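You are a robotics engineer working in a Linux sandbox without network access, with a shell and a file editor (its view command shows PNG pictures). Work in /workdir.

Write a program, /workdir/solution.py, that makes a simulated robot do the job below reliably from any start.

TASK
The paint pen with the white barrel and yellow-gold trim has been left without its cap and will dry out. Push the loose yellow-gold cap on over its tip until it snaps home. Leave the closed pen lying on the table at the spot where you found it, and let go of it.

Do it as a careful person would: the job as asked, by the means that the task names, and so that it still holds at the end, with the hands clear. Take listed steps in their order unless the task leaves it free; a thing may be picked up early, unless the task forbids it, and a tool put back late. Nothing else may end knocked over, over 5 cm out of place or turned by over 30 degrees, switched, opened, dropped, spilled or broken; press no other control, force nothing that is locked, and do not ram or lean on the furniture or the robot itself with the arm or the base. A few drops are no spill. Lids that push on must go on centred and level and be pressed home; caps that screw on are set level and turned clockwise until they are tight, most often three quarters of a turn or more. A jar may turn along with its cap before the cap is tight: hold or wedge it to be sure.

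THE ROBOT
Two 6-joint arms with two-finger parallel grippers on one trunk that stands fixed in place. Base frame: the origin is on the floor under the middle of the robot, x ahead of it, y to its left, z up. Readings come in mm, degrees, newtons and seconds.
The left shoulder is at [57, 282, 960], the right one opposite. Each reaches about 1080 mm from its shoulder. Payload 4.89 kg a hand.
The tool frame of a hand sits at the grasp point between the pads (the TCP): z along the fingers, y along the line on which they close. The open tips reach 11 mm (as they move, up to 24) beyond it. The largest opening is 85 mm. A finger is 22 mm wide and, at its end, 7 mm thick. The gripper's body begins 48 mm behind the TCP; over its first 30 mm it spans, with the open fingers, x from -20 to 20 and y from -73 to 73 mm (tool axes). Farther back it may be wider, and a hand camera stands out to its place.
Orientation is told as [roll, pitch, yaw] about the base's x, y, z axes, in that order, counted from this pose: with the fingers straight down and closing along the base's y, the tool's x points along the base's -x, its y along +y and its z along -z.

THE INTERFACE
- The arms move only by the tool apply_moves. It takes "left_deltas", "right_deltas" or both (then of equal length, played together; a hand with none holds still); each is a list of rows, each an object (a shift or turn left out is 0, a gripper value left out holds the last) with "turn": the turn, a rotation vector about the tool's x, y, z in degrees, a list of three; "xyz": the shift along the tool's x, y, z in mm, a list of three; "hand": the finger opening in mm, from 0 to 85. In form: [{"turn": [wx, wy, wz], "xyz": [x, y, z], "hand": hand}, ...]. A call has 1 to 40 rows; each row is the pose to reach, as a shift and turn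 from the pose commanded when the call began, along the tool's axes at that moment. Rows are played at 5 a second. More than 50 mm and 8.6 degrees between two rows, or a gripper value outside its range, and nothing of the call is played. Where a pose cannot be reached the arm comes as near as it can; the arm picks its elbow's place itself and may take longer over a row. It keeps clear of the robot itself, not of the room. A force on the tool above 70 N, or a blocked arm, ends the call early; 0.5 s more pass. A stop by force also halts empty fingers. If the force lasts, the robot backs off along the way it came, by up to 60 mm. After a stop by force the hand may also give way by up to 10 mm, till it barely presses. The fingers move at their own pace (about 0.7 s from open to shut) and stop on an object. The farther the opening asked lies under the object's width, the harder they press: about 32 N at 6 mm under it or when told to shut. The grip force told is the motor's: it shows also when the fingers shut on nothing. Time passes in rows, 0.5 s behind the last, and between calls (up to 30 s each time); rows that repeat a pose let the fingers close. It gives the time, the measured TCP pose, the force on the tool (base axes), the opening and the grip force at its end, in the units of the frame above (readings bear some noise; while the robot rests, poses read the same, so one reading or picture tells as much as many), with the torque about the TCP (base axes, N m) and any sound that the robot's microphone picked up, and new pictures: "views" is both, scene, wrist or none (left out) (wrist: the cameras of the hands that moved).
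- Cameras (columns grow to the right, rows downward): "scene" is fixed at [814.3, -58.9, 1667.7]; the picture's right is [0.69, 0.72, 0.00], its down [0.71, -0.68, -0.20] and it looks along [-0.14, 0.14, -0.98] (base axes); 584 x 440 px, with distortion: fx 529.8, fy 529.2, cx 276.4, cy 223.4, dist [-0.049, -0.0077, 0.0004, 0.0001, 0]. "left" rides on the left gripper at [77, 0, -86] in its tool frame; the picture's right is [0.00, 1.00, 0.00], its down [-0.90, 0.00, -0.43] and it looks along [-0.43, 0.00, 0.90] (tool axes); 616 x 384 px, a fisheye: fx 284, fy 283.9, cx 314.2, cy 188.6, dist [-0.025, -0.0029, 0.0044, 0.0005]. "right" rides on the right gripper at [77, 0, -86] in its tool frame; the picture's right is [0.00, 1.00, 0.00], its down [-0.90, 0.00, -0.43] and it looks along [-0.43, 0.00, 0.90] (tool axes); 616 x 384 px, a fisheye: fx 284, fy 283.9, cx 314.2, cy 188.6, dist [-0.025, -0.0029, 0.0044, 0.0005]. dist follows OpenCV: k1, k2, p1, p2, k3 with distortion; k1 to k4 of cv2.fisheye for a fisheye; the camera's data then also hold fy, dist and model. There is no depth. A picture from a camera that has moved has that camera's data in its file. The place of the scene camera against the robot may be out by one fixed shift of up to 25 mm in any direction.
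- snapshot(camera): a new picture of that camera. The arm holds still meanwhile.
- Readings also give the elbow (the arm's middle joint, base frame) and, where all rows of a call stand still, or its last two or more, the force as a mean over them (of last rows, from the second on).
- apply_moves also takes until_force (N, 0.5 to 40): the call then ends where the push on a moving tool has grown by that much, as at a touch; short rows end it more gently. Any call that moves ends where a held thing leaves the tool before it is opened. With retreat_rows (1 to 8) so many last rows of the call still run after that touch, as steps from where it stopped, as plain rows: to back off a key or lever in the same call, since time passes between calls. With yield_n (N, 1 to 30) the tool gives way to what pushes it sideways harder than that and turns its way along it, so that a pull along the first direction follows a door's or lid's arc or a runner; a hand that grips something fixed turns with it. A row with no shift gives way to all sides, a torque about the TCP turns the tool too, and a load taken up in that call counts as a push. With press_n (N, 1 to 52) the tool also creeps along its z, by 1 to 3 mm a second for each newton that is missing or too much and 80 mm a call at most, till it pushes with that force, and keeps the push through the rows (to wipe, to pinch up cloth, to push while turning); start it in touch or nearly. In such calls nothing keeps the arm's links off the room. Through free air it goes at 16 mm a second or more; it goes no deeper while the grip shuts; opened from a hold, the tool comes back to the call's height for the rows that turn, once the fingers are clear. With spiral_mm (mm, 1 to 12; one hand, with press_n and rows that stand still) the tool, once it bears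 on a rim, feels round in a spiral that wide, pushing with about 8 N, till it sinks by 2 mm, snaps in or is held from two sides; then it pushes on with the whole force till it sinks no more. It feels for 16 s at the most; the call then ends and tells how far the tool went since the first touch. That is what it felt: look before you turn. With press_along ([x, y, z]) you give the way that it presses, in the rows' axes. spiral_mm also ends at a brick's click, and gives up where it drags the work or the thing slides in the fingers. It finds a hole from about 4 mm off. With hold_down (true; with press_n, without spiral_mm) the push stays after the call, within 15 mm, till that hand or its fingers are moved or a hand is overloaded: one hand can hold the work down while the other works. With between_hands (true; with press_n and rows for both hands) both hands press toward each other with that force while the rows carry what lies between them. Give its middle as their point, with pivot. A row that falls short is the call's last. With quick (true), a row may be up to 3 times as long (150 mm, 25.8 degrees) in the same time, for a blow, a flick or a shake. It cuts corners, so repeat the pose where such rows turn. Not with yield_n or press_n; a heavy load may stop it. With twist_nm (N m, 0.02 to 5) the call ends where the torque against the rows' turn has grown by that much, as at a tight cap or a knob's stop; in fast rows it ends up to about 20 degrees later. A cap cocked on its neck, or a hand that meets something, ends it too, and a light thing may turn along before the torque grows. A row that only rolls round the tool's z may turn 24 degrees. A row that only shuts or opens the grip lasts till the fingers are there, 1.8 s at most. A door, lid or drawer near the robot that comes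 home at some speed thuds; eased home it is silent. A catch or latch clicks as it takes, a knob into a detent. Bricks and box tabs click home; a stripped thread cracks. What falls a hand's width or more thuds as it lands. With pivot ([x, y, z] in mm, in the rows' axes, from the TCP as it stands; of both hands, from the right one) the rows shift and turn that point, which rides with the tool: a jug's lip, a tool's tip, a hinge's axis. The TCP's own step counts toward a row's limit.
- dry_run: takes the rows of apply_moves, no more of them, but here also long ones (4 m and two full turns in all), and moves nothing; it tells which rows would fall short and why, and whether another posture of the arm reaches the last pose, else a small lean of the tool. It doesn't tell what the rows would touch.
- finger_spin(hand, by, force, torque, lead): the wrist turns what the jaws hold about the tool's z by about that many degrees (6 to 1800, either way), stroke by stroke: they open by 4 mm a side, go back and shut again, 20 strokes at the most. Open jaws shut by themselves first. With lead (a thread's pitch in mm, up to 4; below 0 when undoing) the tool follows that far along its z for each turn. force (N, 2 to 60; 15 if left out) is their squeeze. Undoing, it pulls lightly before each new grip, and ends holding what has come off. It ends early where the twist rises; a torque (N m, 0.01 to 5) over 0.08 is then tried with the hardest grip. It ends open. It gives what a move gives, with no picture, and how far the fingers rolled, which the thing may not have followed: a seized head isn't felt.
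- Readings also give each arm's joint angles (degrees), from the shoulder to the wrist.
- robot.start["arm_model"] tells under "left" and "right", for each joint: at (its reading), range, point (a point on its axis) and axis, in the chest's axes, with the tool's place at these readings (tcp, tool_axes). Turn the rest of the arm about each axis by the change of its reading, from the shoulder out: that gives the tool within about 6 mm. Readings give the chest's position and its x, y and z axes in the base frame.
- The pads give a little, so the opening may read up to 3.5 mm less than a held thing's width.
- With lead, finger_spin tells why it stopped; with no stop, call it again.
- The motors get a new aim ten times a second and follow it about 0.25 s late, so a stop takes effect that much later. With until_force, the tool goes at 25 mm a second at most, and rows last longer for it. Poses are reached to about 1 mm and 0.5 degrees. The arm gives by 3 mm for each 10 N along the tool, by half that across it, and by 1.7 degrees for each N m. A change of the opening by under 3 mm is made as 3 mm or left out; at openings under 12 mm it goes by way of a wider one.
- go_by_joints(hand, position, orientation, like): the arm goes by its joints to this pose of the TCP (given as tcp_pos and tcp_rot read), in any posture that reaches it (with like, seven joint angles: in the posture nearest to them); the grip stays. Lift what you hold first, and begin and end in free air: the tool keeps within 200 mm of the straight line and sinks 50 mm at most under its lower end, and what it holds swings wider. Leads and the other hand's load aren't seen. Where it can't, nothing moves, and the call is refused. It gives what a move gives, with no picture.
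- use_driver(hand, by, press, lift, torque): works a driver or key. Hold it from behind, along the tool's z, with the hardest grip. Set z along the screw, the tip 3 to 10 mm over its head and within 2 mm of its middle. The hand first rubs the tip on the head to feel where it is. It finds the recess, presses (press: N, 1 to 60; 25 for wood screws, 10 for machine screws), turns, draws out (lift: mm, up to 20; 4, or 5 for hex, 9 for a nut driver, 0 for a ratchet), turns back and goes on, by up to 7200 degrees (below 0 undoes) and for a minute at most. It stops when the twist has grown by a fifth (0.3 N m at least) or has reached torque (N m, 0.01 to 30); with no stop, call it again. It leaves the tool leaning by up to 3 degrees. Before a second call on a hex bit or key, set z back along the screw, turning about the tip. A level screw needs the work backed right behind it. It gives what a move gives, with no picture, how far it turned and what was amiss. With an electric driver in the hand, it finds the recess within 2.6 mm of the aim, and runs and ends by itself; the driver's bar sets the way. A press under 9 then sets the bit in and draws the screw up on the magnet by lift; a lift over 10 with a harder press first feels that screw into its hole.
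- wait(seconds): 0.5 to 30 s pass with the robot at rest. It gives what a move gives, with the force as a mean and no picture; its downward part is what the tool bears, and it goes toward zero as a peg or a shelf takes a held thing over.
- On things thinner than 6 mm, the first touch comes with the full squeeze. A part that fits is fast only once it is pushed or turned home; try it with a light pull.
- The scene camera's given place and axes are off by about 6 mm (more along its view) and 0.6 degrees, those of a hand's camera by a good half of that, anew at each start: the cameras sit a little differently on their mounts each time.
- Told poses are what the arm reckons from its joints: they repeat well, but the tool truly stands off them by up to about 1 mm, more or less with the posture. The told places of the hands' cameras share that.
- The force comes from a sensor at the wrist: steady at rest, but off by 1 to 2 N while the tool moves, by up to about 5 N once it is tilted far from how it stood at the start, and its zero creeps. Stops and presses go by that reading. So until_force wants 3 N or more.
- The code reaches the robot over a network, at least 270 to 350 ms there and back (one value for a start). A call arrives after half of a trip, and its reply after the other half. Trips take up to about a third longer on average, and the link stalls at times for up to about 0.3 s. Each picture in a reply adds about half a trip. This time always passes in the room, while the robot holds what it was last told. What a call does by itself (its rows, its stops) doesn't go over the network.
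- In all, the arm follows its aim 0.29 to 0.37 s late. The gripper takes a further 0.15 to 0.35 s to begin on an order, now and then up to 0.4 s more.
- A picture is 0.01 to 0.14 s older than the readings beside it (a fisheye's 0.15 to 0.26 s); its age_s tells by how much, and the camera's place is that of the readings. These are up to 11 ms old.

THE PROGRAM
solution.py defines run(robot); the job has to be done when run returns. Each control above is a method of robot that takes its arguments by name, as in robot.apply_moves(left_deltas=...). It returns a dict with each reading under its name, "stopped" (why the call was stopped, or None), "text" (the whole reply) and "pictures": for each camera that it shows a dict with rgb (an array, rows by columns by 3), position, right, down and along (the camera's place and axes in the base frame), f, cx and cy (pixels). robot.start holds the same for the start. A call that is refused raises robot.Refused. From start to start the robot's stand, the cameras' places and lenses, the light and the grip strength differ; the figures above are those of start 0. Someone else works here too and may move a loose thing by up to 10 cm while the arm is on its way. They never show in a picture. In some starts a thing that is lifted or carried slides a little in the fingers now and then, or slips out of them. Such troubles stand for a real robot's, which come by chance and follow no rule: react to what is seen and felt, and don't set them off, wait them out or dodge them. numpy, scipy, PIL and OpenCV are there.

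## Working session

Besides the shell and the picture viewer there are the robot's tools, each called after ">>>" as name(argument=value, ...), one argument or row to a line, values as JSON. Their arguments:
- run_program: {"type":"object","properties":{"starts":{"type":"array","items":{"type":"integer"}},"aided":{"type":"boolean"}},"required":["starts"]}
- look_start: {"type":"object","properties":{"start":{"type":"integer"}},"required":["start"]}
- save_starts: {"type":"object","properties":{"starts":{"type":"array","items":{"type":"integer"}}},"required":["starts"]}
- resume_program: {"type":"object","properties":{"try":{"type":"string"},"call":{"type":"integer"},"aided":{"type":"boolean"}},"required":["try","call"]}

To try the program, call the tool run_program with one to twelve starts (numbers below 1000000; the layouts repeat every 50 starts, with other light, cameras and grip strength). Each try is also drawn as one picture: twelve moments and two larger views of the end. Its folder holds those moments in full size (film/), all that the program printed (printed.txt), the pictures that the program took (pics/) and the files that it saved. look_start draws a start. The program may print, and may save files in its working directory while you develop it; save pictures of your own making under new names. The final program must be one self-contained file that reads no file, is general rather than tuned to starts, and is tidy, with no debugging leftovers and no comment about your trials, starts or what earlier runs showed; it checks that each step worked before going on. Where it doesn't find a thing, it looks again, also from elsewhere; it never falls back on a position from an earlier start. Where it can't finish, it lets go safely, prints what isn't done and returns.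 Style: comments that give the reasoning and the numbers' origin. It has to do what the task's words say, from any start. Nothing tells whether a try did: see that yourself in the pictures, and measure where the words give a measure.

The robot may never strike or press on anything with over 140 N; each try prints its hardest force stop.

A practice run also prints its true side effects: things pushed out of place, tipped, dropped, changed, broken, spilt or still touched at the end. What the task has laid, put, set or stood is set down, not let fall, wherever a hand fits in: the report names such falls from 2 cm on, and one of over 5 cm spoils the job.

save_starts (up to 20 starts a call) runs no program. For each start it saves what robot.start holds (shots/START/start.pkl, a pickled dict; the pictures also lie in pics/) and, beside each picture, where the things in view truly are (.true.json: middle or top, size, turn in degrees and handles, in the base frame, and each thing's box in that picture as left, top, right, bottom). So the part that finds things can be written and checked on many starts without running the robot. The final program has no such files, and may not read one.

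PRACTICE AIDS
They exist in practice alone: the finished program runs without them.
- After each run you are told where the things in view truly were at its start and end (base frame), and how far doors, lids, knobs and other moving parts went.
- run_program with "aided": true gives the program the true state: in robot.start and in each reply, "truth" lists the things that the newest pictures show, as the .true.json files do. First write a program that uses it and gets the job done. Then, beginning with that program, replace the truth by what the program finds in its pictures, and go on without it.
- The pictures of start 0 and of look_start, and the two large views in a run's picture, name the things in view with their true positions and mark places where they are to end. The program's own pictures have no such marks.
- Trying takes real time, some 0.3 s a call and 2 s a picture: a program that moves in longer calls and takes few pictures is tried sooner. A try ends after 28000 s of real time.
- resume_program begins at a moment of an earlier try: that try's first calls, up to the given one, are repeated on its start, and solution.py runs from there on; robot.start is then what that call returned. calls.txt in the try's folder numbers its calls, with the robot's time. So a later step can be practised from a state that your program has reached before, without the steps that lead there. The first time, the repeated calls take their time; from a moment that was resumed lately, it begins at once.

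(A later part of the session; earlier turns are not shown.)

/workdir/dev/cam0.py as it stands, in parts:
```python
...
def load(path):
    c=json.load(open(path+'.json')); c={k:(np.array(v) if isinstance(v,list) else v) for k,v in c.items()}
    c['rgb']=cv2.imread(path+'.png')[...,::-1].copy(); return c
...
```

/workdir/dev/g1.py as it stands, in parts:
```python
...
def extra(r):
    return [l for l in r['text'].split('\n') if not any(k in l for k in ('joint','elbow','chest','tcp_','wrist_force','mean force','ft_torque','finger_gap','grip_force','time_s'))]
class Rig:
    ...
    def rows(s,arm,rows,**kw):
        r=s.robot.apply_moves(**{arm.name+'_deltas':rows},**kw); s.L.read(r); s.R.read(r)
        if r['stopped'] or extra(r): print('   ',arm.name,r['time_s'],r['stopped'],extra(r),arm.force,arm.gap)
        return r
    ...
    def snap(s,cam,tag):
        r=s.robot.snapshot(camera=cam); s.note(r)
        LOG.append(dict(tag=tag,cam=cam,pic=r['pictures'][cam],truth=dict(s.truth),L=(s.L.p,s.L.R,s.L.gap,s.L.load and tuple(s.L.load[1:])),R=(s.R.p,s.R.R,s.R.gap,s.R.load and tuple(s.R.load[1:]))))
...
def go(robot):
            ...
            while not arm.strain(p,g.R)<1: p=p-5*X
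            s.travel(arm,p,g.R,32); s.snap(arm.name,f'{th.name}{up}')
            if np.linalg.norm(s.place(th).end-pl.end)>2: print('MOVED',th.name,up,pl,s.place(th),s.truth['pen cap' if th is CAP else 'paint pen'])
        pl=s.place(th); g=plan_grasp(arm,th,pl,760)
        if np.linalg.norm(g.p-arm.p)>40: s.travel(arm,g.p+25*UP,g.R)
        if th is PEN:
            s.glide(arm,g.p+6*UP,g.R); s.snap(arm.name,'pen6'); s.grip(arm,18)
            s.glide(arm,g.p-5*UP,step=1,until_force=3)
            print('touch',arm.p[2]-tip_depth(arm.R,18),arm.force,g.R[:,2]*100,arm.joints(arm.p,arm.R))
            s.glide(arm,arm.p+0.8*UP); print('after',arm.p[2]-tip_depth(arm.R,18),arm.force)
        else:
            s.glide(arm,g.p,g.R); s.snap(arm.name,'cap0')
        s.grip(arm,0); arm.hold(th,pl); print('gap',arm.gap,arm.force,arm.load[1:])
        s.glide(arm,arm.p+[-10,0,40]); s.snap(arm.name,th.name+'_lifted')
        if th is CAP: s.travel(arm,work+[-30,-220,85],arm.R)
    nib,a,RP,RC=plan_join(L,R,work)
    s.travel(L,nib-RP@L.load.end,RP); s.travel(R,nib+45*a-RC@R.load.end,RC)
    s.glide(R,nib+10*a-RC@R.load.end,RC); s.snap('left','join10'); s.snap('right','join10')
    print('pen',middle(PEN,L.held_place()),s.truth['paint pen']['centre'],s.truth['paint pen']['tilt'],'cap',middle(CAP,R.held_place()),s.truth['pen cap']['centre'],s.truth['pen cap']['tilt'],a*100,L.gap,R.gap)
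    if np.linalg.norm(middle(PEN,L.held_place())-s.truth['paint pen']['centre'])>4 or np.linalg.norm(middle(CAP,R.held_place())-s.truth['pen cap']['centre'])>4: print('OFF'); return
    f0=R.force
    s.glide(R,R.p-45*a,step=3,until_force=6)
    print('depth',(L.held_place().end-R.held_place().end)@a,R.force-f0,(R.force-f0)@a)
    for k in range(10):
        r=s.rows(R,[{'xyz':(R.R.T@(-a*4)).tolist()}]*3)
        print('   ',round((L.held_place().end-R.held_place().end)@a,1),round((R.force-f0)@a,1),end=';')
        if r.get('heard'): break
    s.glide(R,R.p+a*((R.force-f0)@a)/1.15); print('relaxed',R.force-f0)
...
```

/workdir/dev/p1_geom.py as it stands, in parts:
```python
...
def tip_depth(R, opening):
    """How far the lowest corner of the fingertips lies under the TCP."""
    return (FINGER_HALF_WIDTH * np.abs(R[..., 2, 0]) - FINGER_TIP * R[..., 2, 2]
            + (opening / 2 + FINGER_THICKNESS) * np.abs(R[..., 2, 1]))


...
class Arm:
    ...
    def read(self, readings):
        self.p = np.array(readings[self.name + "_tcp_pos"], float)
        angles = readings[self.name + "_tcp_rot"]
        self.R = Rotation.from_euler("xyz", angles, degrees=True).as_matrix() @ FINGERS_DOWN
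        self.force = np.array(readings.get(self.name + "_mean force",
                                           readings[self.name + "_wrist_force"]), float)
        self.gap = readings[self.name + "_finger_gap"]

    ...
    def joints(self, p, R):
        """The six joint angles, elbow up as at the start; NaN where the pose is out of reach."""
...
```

>>> run_program(
  starts=[1,2,3,4],
  aided=true,
)

```text
start 1: the program ran to its end; ended at 52 s after 32 calls; force stops 0; side effects: gold marker was pushed out of place; gold marker is still touched; picture: runs/007_start1/film.png
truly, at the start (base frame, mm): paint pen middle [871.0, 163.0, 766.0], turned -1.0 degrees; pen cap middle [880.0, -49.0, 777.0], turned -90.0 degrees
truly, at the end (base frame, mm): paint pen middle [907.0, 66.0, 821.0], turned -95.0 degrees; brayer roller middle [1050.0, 35.0, 775.0], turned to 0.3 degrees (shut 0.0, open 360.0); brayer middle [1045.0, -31.0, 771.0], turned 86.0 degrees; pen cap middle [819.0, -160.0, 766.0], turned -57.0 degrees; gear stamp middle [1165.0, 45.0, 773.0], turned -86.0 degrees; clock stamp middle [1160.0, -30.0, 773.0], turned -97.0 degrees; canvas panel middle [1090.0, -220.0, 762.0], turned -90.0 degrees; sepia ink pad lid middle [1274.0, 15.0, 776.0], turned to -0.0 degrees (shut 0.0, open 170.0); sepia ink pad middle [1277.0, 15.0, 767.0], turned -90.0 degrees; plywood tag middle [1295.0, -115.0, 761.0], turned -93.0 degrees; craft mat middle [1203.0, 410.0, 760.0], its own corners [[1000.0, 662.0, 760.0], [1000.0, 158.0, 760.0], [1406.0, 158.0, 760.0], [1406.0, 662.0, 760.0]], 100% lying open; teal paint flip lid middle [1322.0, 253.0, 855.0], turned to -0.0 degrees (shut 0.0, open 160.0); bottle cap middle [1323.0,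 254.0, 846.0], turned -23.0 degrees; paint bottle middle [1323.0, 254.0, 805.0], turned -23.0 degrees
truly, parts that move: brayer roller turns from 0 (shut) to 360 (open) degrees: 0.3 at the start, 0.3 to 0.3 on the way, 0.3 at the end; sepia ink pad lid turns from 0 (shut) to 170 (open) degrees: -0 at the start, -0 to -0 on the way, -0 at the end; heat tool switch slides from 0 (shut) to 12 (open) mm: 0 at the start, 0 to 0 on the way, 0 at the end; teal paint flip lid turns from 0 (shut) to 160 (open) degrees: -0 at the start, -0 to -0 on the way, -0 at the end
gap 15.9 [ 0.1 -2.3  1.4] (array([15.5,  0.4, 35. ]), array([0.6, 0. , 0.8]))
    left 31.2 stopped in row 9 (left hand): the force on the tool changed by as much as was asked; the commanded pose now lies on the row's line, as far along as the tool got ["stopped in row 9 (left hand): the force on the tool changed by as much as was asked; the commanded pose now lies on the row's line, as far along as the tool got"] [0.3 0.2 0.6] 18.1
touch 760.3237909997929 [0.3 0.2 0.6] [   0.   -0. -100.] [  8.6  61.5  48.9 110.4  89.6 -82.8]
after 761.2237909997929 [ 0.4 -0.3  0.2]
gap 12.7 [ 0.3 -0.2  0.2] (array([66.6, -0.9, 18.4]), array([ 1., -0., -0.]))
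    right 46.0 stopped in row 9 (right hand): the held thing left the tool; the commanded pose is now the measured one ['stopped in row 9 (right hand): the held thing left the tool; the commanded pose is now the measured one'] [ 0.6 -2.7  0.7] 0.0
pen [908.1  66.5 821.7] [907.0, 66.0, 821.0] 75 cap [823.6  43.3 844.4] [819.0, -160.0, 766.0] 90 [-93.3 -25.   25.9] 12.4 0.0
OFF

start 2: the program ran to its end; ended at 105 s after 55 calls; force stops 0; side effects: none; picture: runs/007_start2/film.png
truly, at the start (base frame, mm): paint pen middle [971.0, 113.0, 766.0], turned -1.0 degrees
truly, at the end (base frame, mm): paint pen middle [971.0, 112.0, 768.0], turned 5.0 degrees; brayer middle [1145.0, -82.0, 771.0], turned 86.0 degrees; canvas panel middle [1190.0, -270.0, 762.0], turned -90.0 degrees; brayer roller middle [1150.0, -15.0, 775.0], turned to 0.3 degrees (shut 0.0, open 360.0); pen cap middle [971.0, 166.0, 768.0], turned -90.0 degrees; clock stamp middle [1260.0, -80.0, 773.0], turned -97.0 degrees; heat tool middle [1246.0, -425.0, 788.0], turned -90.0 degrees; gear stamp middle [1265.0, -5.0, 773.0], turned -86.0 degrees
truly, parts that move: brayer roller turns from 0 (shut) to 360 (open) degrees: 0.3 at the start, 0.3 to 0.3 on the way, 0.3 at the end; sepia ink pad lid turns from 0 (shut) to 170 (open) degrees: -0 at the start, -0 to -0 on the way, -0 at the end; heat tool switch slides from 0 (shut) to 12 (open) mm: 0 at the start, 0 to 0 on the way, 0 at the end
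gap 16.1 [-1.2 -2.1  1.7] (array([15.3,  0.2, 35.4]), array([ 0.6, -0. ,  0.8]))
    left 31.9 stopped in row 10 (left hand): the force on the tool changed by as much as was asked; the commanded pose now lies on the row's line, as far along as the tool got ["stopped in row 10 (left hand): the force on the tool changed by as much as was asked; the commanded pose now lies on the row's line, as far along as the tool got"] [-0.1 -0.2  1.4] 17.7
touch 759.7486480974846 [-0.1 -0.2  1.4] [ 16.8 -17.7 -97. ] [  8.4  75.4  24.1 110.6  81.2 -83.1]
after 760.9486480974846 [ 0.2 -0.5  0.7]
gap 12.7 [-0.3 -0.2  1.3] (array([64.9, -0.9, 11.7]), array([ 1. , -0. , -0.2]))
pen [958.   15.9 820.6] [958.0, 16.0, 820.0] 75 cap [873.8  -7.1 844. ] [872.0, -7.0, 844.0] 74 [-93.3 -25.   25.9] 12.7 16.1
    right 60.5 stopped in row 15 (right hand): the force on the tool changed by as much as was asked; the commanded pose now lies on the row's line, as far along as the tool got ["stopped in row 15 (right hand): the force on the tool changed by as much as was asked; the commanded pose now lies on the row's line, as far along as the tool got"] [-2.2 -0.2  0.8] 16.1
depth 28.217163066833674 [-1.4  0.1 -1.4] 0.9188711195047454
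    28.4 6.2;    28.7 12.5;    29.2 18.6;    right 66.9 None ['heard: snap'] [-24.3  -4.9   6.5] 16.1
    30.2 24.2;relaxed [ 9.9  0.4 -4.1]
    left 95.2 stopped in row 15 (left hand): the force on the tool changed by as much as was asked; the commanded pose now lies on the row's line, as far along as the tool got ["stopped in row 15 (left hand): the force on the tool changed by as much as was asked; the commanded pose now lies on the row's line, as far along as the tool got"] [ 0.2 -0.8  1.5] 12.7
down [0.7 0.2 2.4] [ 0.2 -0.8  1.5]

start 3: the program ran to its end; ended at 109 s after 55 calls; force stops 0; side effects: none; picture: runs/007_start3/film.png
truly, at the start (base frame, mm): paint pen middle [921.0, 113.0, 766.0], turned -1.0 degrees; pen cap middle [930.0, -99.0, 777.0], turned -90.0 degrees
truly, at the end (base frame, mm): paint pen middle [924.0, 112.0, 767.0], turned 180.0 degrees; brayer middle [1095.0, -82.0, 771.0], turned 86.0 degrees; canvas panel middle [1140.0, -270.0, 762.0], turned -90.0 degrees; brayer roller middle [1100.0, -15.0, 775.0], turned to 0.3 degrees (shut 0.0, open 360.0); clock stamp middle [1210.0, -80.0, 773.0], turned -97.0 degrees; pen cap middle [923.0, 166.0, 766.0], turned 0.0 degrees; heat tool middle [1196.0, -425.0, 788.0], turned -90.0 degrees; gear stamp middle [1215.0, -5.0, 773.0], turned -86.0 degrees
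truly, parts that move: brayer roller turns from 0 (shut) to 360 (open) degrees: 0.3 at the start, 0.3 to 0.3 on the way, 0.3 at the end; sepia ink pad lid turns from 0 (shut) to 170 (open) degrees: -0 at the start, -0 to -0 on the way, -0 at the end; heat tool switch slides from 0 (shut) to 12 (open) mm: 0 at the start, 0 to 0 on the way, 0 at the end
gap 16.1 [ 0.8 -0.6  0.1] (array([15.3,  0.2, 35.8]), array([0.6, 0. , 0.8]))
    left 32.9 stopped in row 11 (left hand): the force on the tool changed by as much as was asked; the commanded pose now lies on the row's line, as far along as the tool got ["stopped in row 11 (left hand): the force on the tool changed by as much as was asked; the commanded pose now lies on the row's line, as far along as the tool got"] [-0.3  0.3 -0.5] 17.8
touch 760.006581596554 [-0.3  0.3 -0.5] [  4.2  -8.8 -99.5] [ 10.1  71.4  29.5 104.2  85.8 -80.9]
after 761.1065815965541 [-0.3  0.4 -1.3]
gap 12.9 [-0.3  0.2 -1.4] (array([65.5, -0.4, 14.8]), array([ 1. ,  0. , -0.1]))
pen [942.6  36.3 821.3] [942.0, 37.0, 821.0] 75 cap [898.9 -39.6 844.7] [898.0, -40.0, 844.0] 75 [-48.3 -83.7  25.9] 12.9 16.1
    right 63.5 stopped in row 16 (right hand): the force on the tool changed by as much as was asked; the commanded pose now lies on the row's line, as far along as the tool got ["stopped in row 16 (right hand): the force on the tool changed by as much as was asked; the commanded pose now lies on the row's line, as far along as the tool got"] [-0.4 -3.1  0.6] 16.1
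depth 25.989900157309293 [ 0.  -0.4  0.1] 0.3604884260057781
    26.4 3.6;    26.5 9.2;    26.4 13.7;    right 70.0 None ['heard: snap'] [-11.7 -16.2   5.2] 16.1
    27.7 18.0;relaxed [ 2.4 -0.2  0.1]
    left 98.5 stopped in row 14 (left hand): the force on the tool changed by as much as was asked; the commanded pose now lies on the row's line, as far along as the tool got ["stopped in row 14 (left hand): the force on the tool changed by as much as was asked; the commanded pose now lies on the row's line, as far along as the tool got"] [-0.3  0.7 -1.2] 12.9
down [-0.5  0.3  3.2] [-0.3  0.7 -1.2]

start 4: the program ran to its end; ended at 109 s after 56 calls; force stops 0; side effects: none; picture: runs/007_start4/film.png
truly, at the start (base frame, mm): paint pen middle [921.0, 63.0, 766.0], turned -1.0 degrees
truly, at the end (base frame, mm): paint pen middle [921.0, 62.0, 768.0], turned 10.0 degrees; brayer middle [1095.0, -132.0, 771.0], turned 86.0 degrees; canvas panel middle [1140.0, -320.0, 762.0], turned -90.0 degrees; brayer roller middle [1100.0, -65.0, 775.0], turned to 0.3 degrees (shut 0.0, open 360.0); pen cap middle [922.0, 115.0, 769.0], turned -10.0 degrees; clock stamp middle [1210.0, -130.0, 773.0], turned -97.0 degrees; heat tool middle [1196.0, -475.0, 788.0], turned -90.0 degrees; gear stamp middle [1215.0, -55.0, 773.0], turned -86.0 degrees
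truly, parts that move: brayer roller turns from 0 (shut) to 360 (open) degrees: 0.3 at the start, 0.3 to 0.3 on the way, 0.3 at the end; sepia ink pad lid turns from 0 (shut) to 170 (open) degrees: -0 at the start, -0 to -0 on the way, -0 at the end; heat tool switch slides from 0 (shut) to 12 (open) mm: 0 at the start, 0 to 0 on the way, 0 at the end
gap 16.0 [ 0.4 -0.1 -0.1] (array([15.6, -1. , 35.8]), array([ 0.6, -0. ,  0.8]))
    left 32.9 stopped in row 11 (left hand): the force on the tool changed by as much as was asked; the commanded pose now lies on the row's line, as far along as the tool got ["stopped in row 11 (left hand): the force on the tool changed by as much as was asked; the commanded pose now lies on the row's line, as far along as the tool got"] [-0.2 -0.4  0.3] 18.4
touch 760.123496422144 [-0.2 -0.4  0.3] [  8.5  -8.9 -99.2] [ 13.3  72.9  27.3 106.5  86.1 -77.7]
after 761.323496422144 [-0.3 -0.6 -0.3]
gap 12.8 [-0.2 -0.4 -0.1] (array([65.6, -0.1, 15.5]), array([ 1. , -0. , -0.1]))
pen [942.4 -13.4 821.1] [942.0, -13.0, 821.0] 75 cap [898.4 -89.9 844.3] [899.0, -91.0, 844.0] 75 [-48.3 -83.7  25.9] 12.8 16.0
    right 63.1 stopped in row 16 (right hand): the force on the tool changed by as much as was asked; the commanded pose now lies on the row's line, as far along as the tool got ["stopped in row 16 (right hand): the force on the tool changed by as much as was asked; the commanded pose now lies on the row's line, as far along as the tool got"] [ 0.6 -1.3  0.3] 16.0
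depth 26.081979464444377 [-0.3  0.1  0.1] 0.08711914807918374
    25.8 4.1;    26.4 8.4;    26.1 12.7;    26.6 17.6;    right 70.9 None ['heard: snap'] [-13.7 -17.6   4.3] 16.0
    27.3 21.6;relaxed [-0.4 -0.3 -0.2]
    left 98.9 stopped in row 14 (left hand): the force on the tool changed by as much as was asked; the commanded pose now lies on the row's line, as far along as the tool got ["stopped in row 14 (left hand): the force on the tool changed by as much as was asked; the commanded pose now lies on the row's line, as far along as the tool got"] [-0.2 -0.6  0.5] 12.8
down [ 0.1 -0.4  3.8] [-0.2 -0.6  0.5]
```

```bash
cd /workdir/dev; python3 - <<'E'
s=open('g1.py').read()
s=s.replace("if r['stopped'] or extra(r): print('   ',arm.name,r['time_s'],r['stopped'],extra(r),arm.force,arm.gap)","if (r['stopped'] and 'as was asked' not in r['stopped']) or (extra(r) and not r['stopped']): print('   ',arm.name,r['time_s'],extra(r),arm.force,arm.gap)")
s=s.replace("print('after',arm.p[2]-tip_depth(arm.R,18),arm.force)","pass").replace("print('touch',arm.p[2]-tip_depth(arm.R,18),arm.force,g.R[:,2]*100,arm.joints(arm.p,arm.R))","print('touch',round(arm.p[2]-tip_depth(arm.R,18),1))").replace("print('gap',arm.gap,arm.force,arm.load[1:])","print('gap',arm.gap)")
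s=s.replace("print('OFF'); return","print('OFF'); s.snap('scene','off'); return")
open('g1.py','w').write(s)
E
cat p1_geom.py p2_plan.py g1.py > ../solution.py
```

```text
(no output)
```

>>> run_program(
  starts=[5,6,7,8,9,10,11,12,13,14,15,16],
  aided=true,
)

```text
start 5: the program ran to its end; ended at 104 s after 54 calls; force stops 0; side effects: none; picture: runs/008_start5/film.png
truly, at the start (base frame, mm): paint pen middle [871.0, 113.0, 766.0], turned -1.0 degrees; pen cap middle [880.0, -99.0, 777.0], turned -90.0 degrees
truly, at the end (base frame, mm): paint pen middle [870.0, 88.0, 768.0], turned 3.0 degrees; brayer middle [1045.0, -81.0, 771.0], turned 86.0 degrees; canvas panel middle [1090.0, -270.0, 762.0], turned -90.0 degrees; brayer roller middle [1050.0, -15.0, 775.0], turned to 0.3 degrees (shut 0.0, open 360.0); pen cap middle [870.0, 141.0, 768.0], turned -91.0 degrees; clock stamp middle [1160.0, -80.0, 773.0], turned -97.0 degrees; heat tool middle [1146.0, -425.0, 788.0], turned -90.0 degrees; gear stamp middle [1165.0, -5.0, 773.0], turned -86.0 degrees
truly, parts that move: brayer roller turns from 0 (shut) to 360 (open) degrees: 0.3 at the start, 0.3 to 0.3 on the way, 0.3 at the end; sepia ink pad lid turns from 0 (shut) to 170 (open) degrees: -0 at the start, -0 to -0 on the way, -0 at the end; heat tool switch slides from 0 (shut) to 12 (open) mm: 0 at the start, 0 to 0 on the way, 0 at the end; teal paint flip lid turns from 0 (shut) to 160 (open) degrees: -0 at the start, -0 to -0 on the way, -0 at the end
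gap 15.9
touch 760.3
gap 12.4
pen [908.7  15.5 821.1] [909.0, 16.0, 821.0] 75 cap [823.6  -7.6 844.8] [825.0, -8.0, 845.0] 75 [-93.3 -25.   25.9] 12.4 15.9
depth 24.841551181886697 [-1.2  0.2 -0.9] 0.8366781016772957
    25.1 6.9;    25.4 13.8;    right 66.1 ['heard: snap'] [-18.4  -2.3   2.3] 15.9
    26.2 18.6;relaxed [ 6.5  2.2 -3.1]
down [ 0.3 -0.3  5.3] [-0.4 -0.1  1.2]

start 6: the program ran to its end; ended at 56 s after 34 calls; force stops 0; side effects: none; picture: runs/008_start6/film.png
truly, at the start (base frame, mm): paint pen middle [871.0, 163.0, 766.0], turned -1.0 degrees; pen cap middle [880.0, -49.0, 777.0], turned -90.0 degrees
truly, at the end (base frame, mm): paint pen middle [972.0, 106.0, 766.0], turned 2.0 degrees; pen cap middle [908.0, 17.0, 768.0], turned -162.0 degrees; brayer middle [1045.0, -31.0, 771.0], turned 86.0 degrees; brayer roller middle [1050.0, 35.0, 775.0], turned to 0.3 degrees (shut 0.0, open 360.0); clock stamp middle [1160.0, -30.0, 773.0], turned -97.0 degrees; gear stamp middle [1165.0, 45.0, 773.0], turned -86.0 degrees; canvas panel middle [1090.0, -220.0, 762.0], turned -90.0 degrees; sepia ink pad lid middle [1274.0, 15.0, 776.0], turned to -0.0 degrees (shut 0.0, open 170.0); sepia ink pad middle [1277.0, 15.0, 767.0], turned -90.0 degrees; plywood tag middle [1295.0, -115.0, 761.0], turned -93.0 degrees; heat tool middle [1146.0, -375.0, 788.0], turned -90.0 degrees
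truly, parts that move: brayer roller turns from 0 (shut) to 360 (open) degrees: 0.3 at the start, 0.3 to 0.3 on the way, 0.3 at the end; sepia ink pad lid turns from 0 (shut) to 170 (open) degrees: -0 at the start, -0 to -0 on the way, -0 at the end; heat tool switch slides from 0 (shut) to 12 (open) mm: 0 at the start, 0 to 0 on the way, 0 at the end; teal paint flip lid turns from 0 (shut) to 160 (open) degrees: -0 at the start, -0 to -0 on the way, -0 at the end
gap 16.1
MOVED pen 25 Place(end=array([872.1, 226. , 766.5]), axis=array([0., 1., 0.])) Place(end=array([952. ,  43. , 766.5]), axis=array([-0., -1.,  0.])) {'name': 'paint pen', 'centre': [952.0, 106.0, 766.0], 'size': [13.0, 13.0, 126.0], 'yaw': 180.0, 'tilt': 90, 'foot_top_z': [758.0, 775.0]}
touch 759.9
gap 12.4
    left 45.1 ['stopped in row 5 (left hand): the held thing left the tool; the commanded pose is now the measured one'] [ 0.1 -0.3 -0.6] 0.0
pen [858.4  86.1 820.9] [967.0, 106.0, 766.0] 90 cap [902.5  10.6 845. ] [910.0, 20.0, 769.0] 94 [ 48.3 -83.7  25.9] 0.0 16.1
OFF

start 7: the program ran to its end; ended at 50 s after 32 calls; force stops 0; side effects: gold marker/cap on the floor; picture: runs/008_start7/film.png
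truly, at the start (base frame, mm): paint pen middle [971.0, 113.0, 766.0], turned -1.0 degrees; pen cap middle [980.0, -99.0, 777.0], turned -90.0 degrees
truly, at the end (base frame, mm): paint pen middle [962.0, 91.0, 766.0], turned -154.0 degrees; brayer roller middle [1150.0, -15.0, 775.0], turned to 0.3 degrees (shut 0.0, open 360.0); brayer middle [1145.0, -82.0, 771.0], turned 86.0 degrees; gear stamp middle [1265.0, -5.0, 773.0], turned -86.0 degrees; clock stamp middle [1260.0, -80.0, 773.0], turned -97.0 degrees; canvas panel middle [1190.0, -270.0, 762.0], turned -90.0 degrees; sepia ink pad lid middle [1374.0, -35.0, 776.0], turned to -0.0 degrees (shut 0.0, open 170.0); sepia ink pad middle [1377.0, -35.0, 767.0], turned -90.0 degrees
truly, parts that move: brayer roller turns from 0 (shut) to 360 (open) degrees: 0.3 at the start, 0.3 to 0.3 on the way, 0.3 at the end; sepia ink pad lid turns from 0 (shut) to 170 (open) degrees: -0 at the start, -0 to -0 on the way, -0 at the end; heat tool switch slides from 0 (shut) to 12 (open) mm: 0 at the start, 0 to 0 on the way, 0 at the end
gap 16.1
touch 758.8
gap 12.9
    left 41.0 ['stopped in row 11 (left hand): the held thing left the tool; the commanded pose is now the measured one'] [ 0.3 -0.8 -0.3] 0.0
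    right 44.7 ['stopped in row 14 (right hand): the held thing left the tool; the commanded pose is now the measured one'] [-1.  -1.4 -0.6] 0.0
    right 48.5 ['heard: thud, thud'] [-1.3 -1.1 -0.6] 0.0
pen [959.1  79.7 844.8] [962.0, 91.0, 766.0] 90 cap [873.3  -6.6 844.1] [953.0, -213.0, 824.0] 0 [-93.3 -25.   25.9] 0.0 0.0
OFF

start 8: the program ran to its end; ended at 59 s after 34 calls; force stops 0; side effects: gold marker was pushed out of place; gold marker is still touched; picture: runs/008_start8/film.png
truly, at the start (base frame, mm): paint pen middle [921.0, 113.0, 766.0], turned -1.0 degrees; pen cap middle [930.0, -99.0, 777.0], turned -90.0 degrees
truly, at the end (base frame, mm): paint pen middle [943.0, 37.0, 820.0], turned -49.0 degrees; pen cap middle [874.0, -177.0, 766.0], turned -74.0 degrees; brayer roller middle [1100.0, -15.0, 775.0], turned to 0.3 degrees (shut 0.0, open 360.0); brayer middle [1095.0, -82.0, 771.0], turned 86.0 degrees; gear stamp middle [1215.0, -5.0, 773.0], turned -86.0 degrees; clock stamp middle [1210.0, -80.0, 773.0], turned -97.0 degrees; canvas panel middle [1140.0, -270.0, 762.0], turned -90.0 degrees; sepia ink pad lid middle [1324.0, -35.0, 776.0], turned to -0.0 degrees (shut 0.0, open 170.0); sepia ink pad middle [1327.0, -35.0, 767.0], turned -90.0 degrees
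truly, parts that move: brayer roller turns from 0 (shut) to 360 (open) degrees: 0.3 at the start, 0.3 to 0.3 on the way, 0.3 at the end; sepia ink pad lid turns from 0 (shut) to 170 (open) degrees: -0 at the start, -0 to -0 on the way, -0 at the end; heat tool switch slides from 0 (shut) to 12 (open) mm: 0 at the start, 0 to 0 on the way, 0 at the end
gap 15.9
    right 16.3 ['stopped in row 5 (right hand): the held thing left the tool; the commanded pose is now the measured one'] [ 0.2 -0.3  1.5] 0.0
touch 760.2
gap 12.5
pen [942.9  36.7 820.8] [943.0, 37.0, 820.0] 75 cap [899.3 -38.9 844.4] [874.0, -177.0, 766.0] 90 [-48.3 -83.7  25.9] 12.5 0.0
OFF

start 9: the program ran to its end; ended at 105 s after 55 calls; force stops 0; side effects: none; picture: runs/008_start9/film.png
truly, at the start (base frame, mm): paint pen middle [921.0, 63.0, 766.0], turned -1.0 degrees; pen cap middle [930.0, -149.0, 777.0], turned -90.0 degrees
truly, at the end (base frame, mm): paint pen middle [921.0, 62.0, 768.0], turned 9.0 degrees; brayer middle [1095.0, -131.0, 771.0], turned 86.0 degrees; canvas panel middle [1140.0, -320.0, 762.0], turned -90.0 degrees; brayer roller middle [1100.0, -65.0, 775.0], turned to 0.3 degrees (shut 0.0, open 360.0); clock stamp middle [1210.0, -130.0, 773.0], turned -97.0 degrees; heat tool middle [1196.0, -475.0, 788.0], turned -90.0 degrees; pen cap middle [922.0, 116.0, 769.0], turned -11.0 degrees; gear stamp middle [1215.0, -55.0, 773.0], turned -86.0 degrees
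truly, parts that move: brayer roller turns from 0 (shut) to 360 (open) degrees: 0.3 at the start, 0.3 to 0.3 on the way, 0.3 at the end; sepia ink pad lid turns from 0 (shut) to 170 (open) degrees: -0 at the start, -0 to -0 on the way, -0 at the end; heat tool switch slides from 0 (shut) to 12 (open) mm: 0 at the start, 0 to 0 on the way, 0 at the end
gap 16.1
touch 760.4
gap 12.7
pen [942.7 -13.8 820.2] [941.0, -16.0, 820.0] 74 cap [898.1 -88.8 844.9] [899.0, -89.0, 845.0] 75 [-48.3 -83.7  25.9] 12.7 16.1
depth 22.662385869241817 [ 0.5 -1.1 -1.1] 0.393985527928864
    23.0 4.9;    22.7 9.7;    23.3 13.8;    right 67.3 ['heard: snap'] [-10.3 -16.6   2.5] 16.1
    24.2 18.6;relaxed [ 2.6  0.1 -1.4]
down [0.3 0.1 3.5] [-0.1 -0.8  0.7]

start 10: the program ran to its end; ended at 104 s after 55 calls; force stops 0; side effects: none; picture: runs/008_start10/film.png
truly, at the start (base frame, mm): paint pen middle [871.0, 113.0, 766.0], turned -1.0 degrees; pen cap middle [880.0, -99.0, 777.0], turned -90.0 degrees
truly, at the end (base frame, mm): paint pen middle [877.0, 112.0, 767.0], turned 178.0 degrees; brayer middle [1045.0, -81.0, 771.0], turned 86.0 degrees; canvas panel middle [1090.0, -270.0, 762.0], turned -90.0 degrees; brayer roller middle [1050.0, -15.0, 775.0], turned to 0.3 degrees (shut 0.0, open 360.0); clock stamp middle [1160.0, -80.0, 773.0], turned -97.0 degrees; heat tool middle [1146.0, -425.0, 788.0], turned -90.0 degrees; pen cap middle [878.0, 166.0, 766.0], turned -2.0 degrees; gear stamp middle [1165.0, -5.0, 773.0], turned -86.0 degrees
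truly, parts that move: brayer roller turns from 0 (shut) to 360 (open) degrees: 0.3 at the start, 0.3 to 0.3 on the way, 0.3 at the end; sepia ink pad lid turns from 0 (shut) to 170 (open) degrees: -0 at the start, -0 to -0 on the way, -0 at the end; heat tool switch slides from 0 (shut) to 12 (open) mm: 0 at the start, 0 to 0 on the way, 0 at the end; teal paint flip lid turns from 0 (shut) to 160 (open) degrees: -0 at the start, -0 to -0 on the way, -0 at the end
gap 16.0
touch 760.3
gap 12.5
pen [908.5  15.9 821.3] [909.0, 16.0, 821.0] 75 cap [823.7  -6.8 844.2] [825.0, -6.0, 846.0] 76 [-93.3 -25.   25.9] 12.5 16.0
depth 25.109162593380155 [-1.4  0.  -1.3] 0.9697530240152423
    25.2 6.3;    25.3 13.4;    25.1 19.4;    right 66.3 ['heard: snap'] [-24.8  -3.7   6.7] 16.0
    26.2 24.9;relaxed [10.2  1.3 -3.9]
down [ 0.2 -0.1  3.3] [-0.5  0.   1.3]

start 11: the program ran to its end; ended at 101 s after 53 calls; force stops 0; side effects: gold marker was pushed out of place; picture: runs/008_start11/film.png
truly, at the start (base frame, mm): paint pen middle [871.0, 163.0, 766.0], turned -1.0 degrees; pen cap middle [880.0, -49.0, 777.0], turned -90.0 degrees
truly, at the end (base frame, mm): paint pen middle [829.0, 120.0, 767.0], turned -168.0 degrees; brayer middle [1045.0, -31.0, 771.0], turned 86.0 degrees; canvas panel middle [1090.0, -220.0, 762.0], turned -90.0 degrees; brayer roller middle [1050.0, 35.0, 775.0], turned to 0.3 degrees (shut 0.0, open 360.0); pen cap middle [817.0, 172.0, 766.0], turned 12.0 degrees; clock stamp middle [1160.0, -30.0, 773.0], turned -97.0 degrees; heat tool middle [1146.0, -375.0, 788.0], turned -90.0 degrees; gear stamp middle [1165.0, 45.0, 773.0], turned -86.0 degrees
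truly, parts that move: brayer roller turns from 0 (shut) to 360 (open) degrees: 0.3 at the start, 0.3 to 0.3 on the way, 0.3 at the end; sepia ink pad lid turns from 0 (shut) to 170 (open) degrees: -0 at the start, -0 to -0 on the way, -0 at the end; heat tool switch slides from 0 (shut) to 12 (open) mm: 0 at the start, 0 to 0 on the way, 0 at the end; teal paint flip lid turns from 0 (shut) to 160 (open) degrees: -0 at the start, -0 to -0 on the way, -0 at the end
gap 16.0
MOVED pen 25 Place(end=array([872.1, 226. , 766.5]), axis=array([0., 1., 0.])) Place(end=array([808.8, 180.4, 766.5]), axis=array([-0.2,  1. ,  0. ])) {'name': 'paint pen', 'centre': [823.0, 119.0, 766.0], 'size': [13.0, 13.0, 126.0], 'yaw': 13.0, 'tilt': 90, 'foot_top_z': [758.0, 774.0]}
touch 760.1
gap 12.9
pen [908.3  65.6 822.2] [909.0, 65.0, 822.0] 75 cap [823.8  43.5 843.8] [825.0, 42.0, 844.0] 75 [-93.3 -25.   25.9] 12.9 16.0
depth 25.132593608969607 [-0.8  0.1  0.9] 0.9543473021050223
    25.3 6.5;    25.3 14.1;    right 65.2 ['heard: snap'] [-19.3  -3.3   5.3] 16.0
    26.5 19.0;relaxed [ 8.5  1.7 -1.2]
down [ 0.  -0.2  3.3] [ 0.4 -0.1  0.7]

start 12: the program ran to its end; ended at 109 s after 56 calls; force stops 0; side effects: none; picture: runs/008_start12/film.png
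truly, at the start (base frame, mm): paint pen middle [971.0, 113.0, 766.0], turned -1.0 degrees; pen cap middle [980.0, -99.0, 777.0], turned -90.0 degrees
truly, at the end (base frame, mm): paint pen middle [973.0, 107.0, 768.0], turned 49.0 degrees; brayer middle [1145.0, -82.0, 771.0], turned 86.0 degrees; canvas panel middle [1190.0, -270.0, 762.0], turned -90.0 degrees; brayer roller middle [1150.0, -15.0, 775.0], turned to 0.3 degrees (shut 0.0, open 360.0); clock stamp middle [1260.0, -80.0, 773.0], turned -97.0 degrees; pen cap middle [974.0, 161.0, 768.0], turned -91.0 degrees; heat tool middle [1246.0, -425.0, 788.0], turned -90.0 degrees; gear stamp middle [1265.0, -5.0, 773.0], turned -86.0 degrees
truly, parts that move: brayer roller turns from 0 (shut) to 360 (open) degrees: 0.3 at the start, 0.3 to 0.3 on the way, 0.3 at the end; sepia ink pad lid turns from 0 (shut) to 170 (open) degrees: -0 at the start, -0 to -0 on the way, -0 at the end; heat tool switch slides from 0 (shut) to 12 (open) mm: 0 at the start, 0 to 0 on the way, 0 at the end
gap 16.0
touch 760.0
gap 12.7
pen [958.7  15.9 821.2] [959.0, 16.0, 821.0] 75 cap [873.2  -7.6 843.9] [873.0, -8.0, 845.0] 75 [-93.3 -25.   25.9] 12.7 16.0
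depth 26.510256763782365 [ 0.7 -0.2 -0.2] -0.6548727003440078
    27.1 6.8;    26.8 12.8;    27.0 19.9;    29.8 22.4;    right 70.0 ['heard: snap'] [-22.3  -3.9   1.8] 16.0
    33.2 23.4;relaxed [11.6  2.4 -2.5]
down [0.2 0.1 3.2] [ 0.2 -0.5  1.1]

start 13: the program crashed; ended at 32 s after 20 calls; force stops 0; side effects: gold marker/cap is still touched; picture: runs/008_start13/film.png
truly, at the start (base frame, mm): paint pen middle [921.0, 113.0, 766.0], turned -1.0 degrees; pen cap middle [930.0, -99.0, 777.0], turned -90.0 degrees
truly, at the end (base frame, mm): paint pen middle [1023.0, 89.0, 766.0], turned 0.0 degrees; pen cap middle [903.0, -212.0, 825.0], turned -90.0 degrees; brayer roller middle [1100.0, -15.0, 775.0], turned to 0.3 degrees (shut 0.0, open 360.0); brayer middle [1095.0, -82.0, 771.0], turned 86.0 degrees; gear stamp middle [1215.0, -5.0, 773.0], turned -86.0 degrees; canvas panel middle [1140.0, -270.0, 762.0], turned -90.0 degrees; clock stamp middle [1210.0, -80.0, 773.0], turned -97.0 degrees; sepia ink pad lid middle [1324.0, -35.0, 776.0], turned to -0.0 degrees (shut 0.0, open 170.0); sepia ink pad middle [1327.0, -35.0, 767.0], turned -90.0 degrees; heat tool middle [1196.0, -425.0, 788.0], turned -90.0 degrees; craft mat middle [1253.0, 360.0, 760.0], its own corners [[1050.0, 612.0, 760.0], [1050.0, 108.0, 760.0], [1456.0, 108.0, 760.0], [1456.0, 612.0, 760.0]], 100% lying open; journal page middle [1249.0, 368.0, 761.0], its own corners [[1120.0, 459.0, 761.0], [1131.0, 277.0, 761.0], [1373.0, 286.0, 761.0], [1370.0, 469.0, 761.0]], 100% lying open; paint bottle middle [1373.0, 204.0, 805.0], turned -23.0 degrees; bottle cap middle [1373.0, 204.0, 846.0], turned -23.0 degrees; teal paint flip lid middle [1372.0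, 203.0, 855.0], turned to -0.0 degrees (shut 0.0, open 160.0); heat tool switch middle [1235.0, -425.0, 817.0], slid to 0.0 (shut 0.0, open 12.0)
truly, parts that move: brayer roller turns from 0 (shut) to 360 (open) degrees: 0.3 at the start, 0.3 to 0.3 on the way, 0.3 at the end; sepia ink pad lid turns from 0 (shut) to 170 (open) degrees: -0 at the start, -0 to -0 on the way, -0 at the end; heat tool switch slides from 0 (shut) to 12 (open) mm: 0 at the start, 0 to 0 on the way, 0 at the end; white paint flip lid turns from 0 (shut) to 160 (open) degrees: -0 at the start, -0 to -0 on the way, -0 at the end; teal paint flip lid turns from 0 (shut) to 160 (open) degrees: -0 at the start, -0 to -0 on the way, -0 at the end
gap 16.0
MOVED pen 60 Place(end=array([922.1, 176. , 766.5]), axis=array([0., 1., 0.])) Place(end=array([1000. ,   26. ,  766.5]), axis=array([-0., -1.,  0.])) {'name': 'paint pen', 'centre': [1000.0, 89.0, 766.0], 'size': [13.0, 13.0, 126.0], 'yaw': 180.0, 'tilt': 90, 'foot_top_z': [758.0, 775.0]}
MOVED pen 25 Place(end=array([1000. ,   26. ,  766.5]), axis=array([-0., -1.,  0.])) Place(end=array([1023. ,  152. ,  766.5]), axis=array([0., 1., 0.])) {'name': 'paint pen', 'centre': [1023.0, 89.0, 766.0], 'size': [13.0, 13.0, 126.0], 'yaw': 0.0, 'tilt': 90, 'foot_top_z': [760.0, 773.0]}
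Traceback (most recent call last):
  File "solution.py", line 363, in run
    try: go(robot)
         ~~^^^^^^^
  File "solution.py", line 380, in go
    s.glide(arm,g.p+6*UP,g.R); s.snap(arm.name,'pen6'); s.grip(arm,18)
    ~~~~~~~^^^^^^^^^^^^^^^^^^
  File "solution.py", line 352, in glide
    return s.play(arm,[(arm.p+(p-arm.p)*k/n,arm.R@Rotation.from_rotvec(rv*k/n).as_matrix()) for k in range(1,n+1)],**kw)
           ~~~~~~^^^^^^^^^^^^^^^^^^^^^^^^^^^^^^^^^^^^^^^^^^^^^^^^^^^^^^^^^^^^^^^^^^^^^^^^^^^^^^^^^^^^^^^^^^^^^^^^^^^^^^^
  File "solution.py", line 344, in play
    r=s.rows(arm,rows,**kw)
  File "solution.py", line 337, in rows
    r=s.robot.apply_moves(**{arm.name+'_deltas':rows},**kw); s.L.read(r); s.R.read(r)
Refused: row 1 steps farther than a row can; nothing moved

start 14: the program ran to its end; ended at 114 s after 57 calls; force stops 0; side effects: none; picture: runs/008_start14/film.png
truly, at the start (base frame, mm): paint pen middle [921.0, 63.0, 766.0], turned -1.0 degrees
truly, at the end (base frame, mm): paint pen middle [921.0, 62.0, 768.0], turned 9.0 degrees; brayer middle [1095.0, -132.0, 771.0], turned 86.0 degrees; canvas panel middle [1140.0, -320.0, 762.0], turned -90.0 degrees; brayer roller middle [1100.0, -65.0, 775.0], turned to 0.3 degrees (shut 0.0, open 360.0); clock stamp middle [1210.0, -130.0, 773.0], turned -97.0 degrees; heat tool middle [1196.0, -475.0, 788.0], turned -90.0 degrees; pen cap middle [922.0, 116.0, 769.0], turned -11.0 degrees; gear stamp middle [1215.0, -55.0, 773.0], turned -86.0 degrees
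truly, parts that move: brayer roller turns from 0 (shut) to 360 (open) degrees: 0.3 at the start, 0.3 to 0.3 on the way, 0.3 at the end; sepia ink pad lid turns from 0 (shut) to 170 (open) degrees: -0 at the start, -0 to -0 on the way, -0 at the end; heat tool switch slides from 0 (shut) to 12 (open) mm: 0 at the start, 0 to 0 on the way, 0 at the end
gap 16.1
touch 759.9
gap 12.7
pen [942.8 -13.8 821.1] [943.0, -14.0, 821.0] 75 cap [898.7 -89.3 844.6] [898.0, -90.0, 844.0] 75 [-48.3 -83.7  25.9] 12.7 16.1
depth 26.6243261149733 [ 2.1 -1.   0.3] -0.10006010033035395
    26.5 4.4;    26.4 9.4;    26.4 14.6;    26.7 18.3;    26.9 23.1;    right 74.8 ['heard: snap'] [-16.8 -22.5   6.7] 16.1
    27.7 27.2;relaxed [ 4.1 -1.6  0.3]
down [-0.1 -0.3  2.6] [-0.1 -0.4  0. ]

start 15: the program ran to its end; ended at 108 s after 56 calls; force stops 0; side effects: none; picture: runs/008_start15/film.png
truly, at the start (base frame, mm): paint pen middle [871.0, 113.0, 766.0], turned -1.0 degrees; pen cap middle [880.0, -99.0, 777.0], turned -90.0 degrees
truly, at the end (base frame, mm): paint pen middle [877.0, 113.0, 767.0], turned 178.0 degrees; brayer middle [1045.0, -81.0, 771.0], turned 86.0 degrees; canvas panel middle [1090.0, -270.0, 762.0], turned -90.0 degrees; pen cap middle [878.0, 167.0, 766.0], turned -2.0 degrees; brayer roller middle [1050.0, -15.0, 775.0], turned to 0.3 degrees (shut 0.0, open 360.0); clock stamp middle [1160.0, -80.0, 773.0], turned -97.0 degrees; heat tool middle [1146.0, -425.0, 788.0], turned -90.0 degrees; gear stamp middle [1165.0, -5.0, 773.0], turned -86.0 degrees
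truly, parts that move: brayer roller turns from 0 (shut) to 360 (open) degrees: 0.3 at the start, 0.3 to 0.3 on the way, 0.3 at the end; sepia ink pad lid turns from 0 (shut) to 170 (open) degrees: -0 at the start, -0 to -0 on the way, -0 at the end; heat tool switch slides from 0 (shut) to 12 (open) mm: 0 at the start, 0 to 0 on the way, 0 at the end; teal paint flip lid turns from 0 (shut) to 160 (open) degrees: -0 at the start, -0 to -0 on the way, -0 at the end
gap 16.0
touch 760.4
gap 12.8
pen [907.7  15.9 821.3] [908.0, 16.0, 821.0] 75 cap [823.5  -6.7 844.7] [823.0, -6.0, 844.0] 75 [-93.3 -25.   25.9] 12.5 16.0
depth 25.876617053110554 [-0.6 -0.8  0.4] 0.8633352391780098
    25.7 5.9;    25.9 12.7;    25.9 19.5;    26.2 25.7;    right 69.0 ['heard: snap'] [-28.4  -5.3   6.5] 16.0
    26.9 30.9;relaxed [14.5  1.7 -2.5]
down [0.1 0.2 3.3] [0.4 0.5 2.3]

start 16: the program ran to its end; ended at 115 s after 61 calls; force stops 0; side effects: none; picture: runs/008_start16/film.png
truly, at the start (base frame, mm): paint pen middle [871.0, 163.0, 766.0], turned -1.0 degrees; pen cap middle [880.0, -49.0, 777.0], turned -90.0 degrees
truly, at the end (base frame, mm): paint pen middle [871.0, 136.0, 767.0], turned 0.0 degrees; brayer middle [1045.0, -31.0, 771.0], turned 86.0 degrees; canvas panel middle [1090.0, -220.0, 762.0], turned -90.0 degrees; brayer roller middle [1050.0, 35.0, 775.0], turned to 0.3 degrees (shut 0.0, open 360.0); pen cap middle [872.0, 193.0, 766.0], turned -4.0 degrees; clock stamp middle [1160.0, -30.0, 773.0], turned -97.0 degrees; heat tool middle [1146.0, -375.0, 788.0], turned -90.0 degrees; gear stamp middle [1165.0, 45.0, 773.0], turned -86.0 degrees
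truly, parts that move: brayer roller turns from 0 (shut) to 360 (open) degrees: 0.3 at the start, 0.3 to 0.3 on the way, 0.3 at the end; sepia ink pad lid turns from 0 (shut) to 170 (open) degrees: -0 at the start, -0 to -0 on the way, -0 at the end; heat tool switch slides from 0 (shut) to 12 (open) mm: 0 at the start, 0 to 0 on the way, 0 at the end; teal paint flip lid turns from 0 (shut) to 160 (open) degrees: -0 at the start, -0 to -0 on the way, -0 at the end
gap 16.0
touch 760.3
gap 12.5
pen [907.7  65.6 821.2] [908.0, 65.0, 821.0] 75 cap [823.8  42.5 844.1] [824.0, 43.0, 844.0] 75 [-93.3 -25.   25.9] 12.5 16.0
depth 25.959810385312302 [-0.9 -0.8 -0.6] 0.8844200046432112
    26.3 5.3;    26.1 12.4;    26.2 18.9;    29.1 20.8;    33.7 20.5;    37.4 20.5;    41.6 20.6;    45.9 19.8;    49.6 20.8;    53.1 20.3;relaxed [1.  0.6 0.3]
down [0.4 0.4 1.1] [-0.6  0.2 -0.2]
```

```bash
ls /workdir/runs
```

```text
003_start0
004_start0
005_start0
006_start0
007_start1
007_start2
007_start3
007_start4
008_start10
008_start11
008_start12
008_start13
008_start14
008_start15
008_start16
008_start5
008_start6
008_start7
008_start8
008_start9
```

```bash
cd /workdir/dev; cat > t7.py <<'E'
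import pickle,sys
for r in sys.argv[1:]:
    print(r)
    for e in pickle.load(open(f'../runs/{r}/log.pkl','rb')):
        t=e['truth']['paint pen']; print('  ',e['tag'],e['cam'],t['centre'],t['yaw'],t['tilt'])
E
python3 t7.py 008_start11 008_start6 | grep -v -E "cap|closed"; tail -14 ../runs/008_start11/calls.txt
```

```text
008_start11
   pen130 left [871.0, 163.0, 766.0] -1.0 90
   pen60 left [871.0, 163.0, 766.0] -1.0 90
   pen25 left [823.0, 119.0, 766.0] 13.0 90
   pen6 left [823.0, 119.0, 766.0] 13.0 90
   pen_lifted left [813.0, 119.0, 806.0] 13.0 90
   join10 left [909.0, 65.0, 822.0] -101.0 75
   join10 right [909.0, 65.0, 822.0] -101.0 75
   laid50 left [829.0, 120.0, 767.0] -168.0 90
   end scene [829.0, 120.0, 767.0] -168.0 90
008_start6
   pen130 left [871.0, 163.0, 766.0] -1.0 90
   pen60 left [871.0, 163.0, 766.0] -1.0 90
   pen25 left [952.0, 106.0, 766.0] 180.0 90
   pen6 left [952.0, 106.0, 766.0] 180.0 90
   pen_lifted left [957.0, 105.0, 766.0] -180.0 90
   join10 left [957.0, 105.0, 766.0] -180.0 90
   join10 right [967.0, 106.0, 766.0] 2.0 90
   off scene [972.0, 106.0, 766.0] 2.0 90
40 67.4 s snapshot
41 70.8 s apply_moves
42 72.5 s apply_moves
43 72.9 s snapshot
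44 73.4 s snapshot
45 78.9 s apply_moves
46 82.5 s apply_moves
47 88.0 s apply_moves
48 91.7 s apply_moves
49 93.7 s apply_moves
50 95.9 s apply_moves
51 96.2 s snapshot
52 100.5 s apply_moves
53 100.9 s snapshot
```

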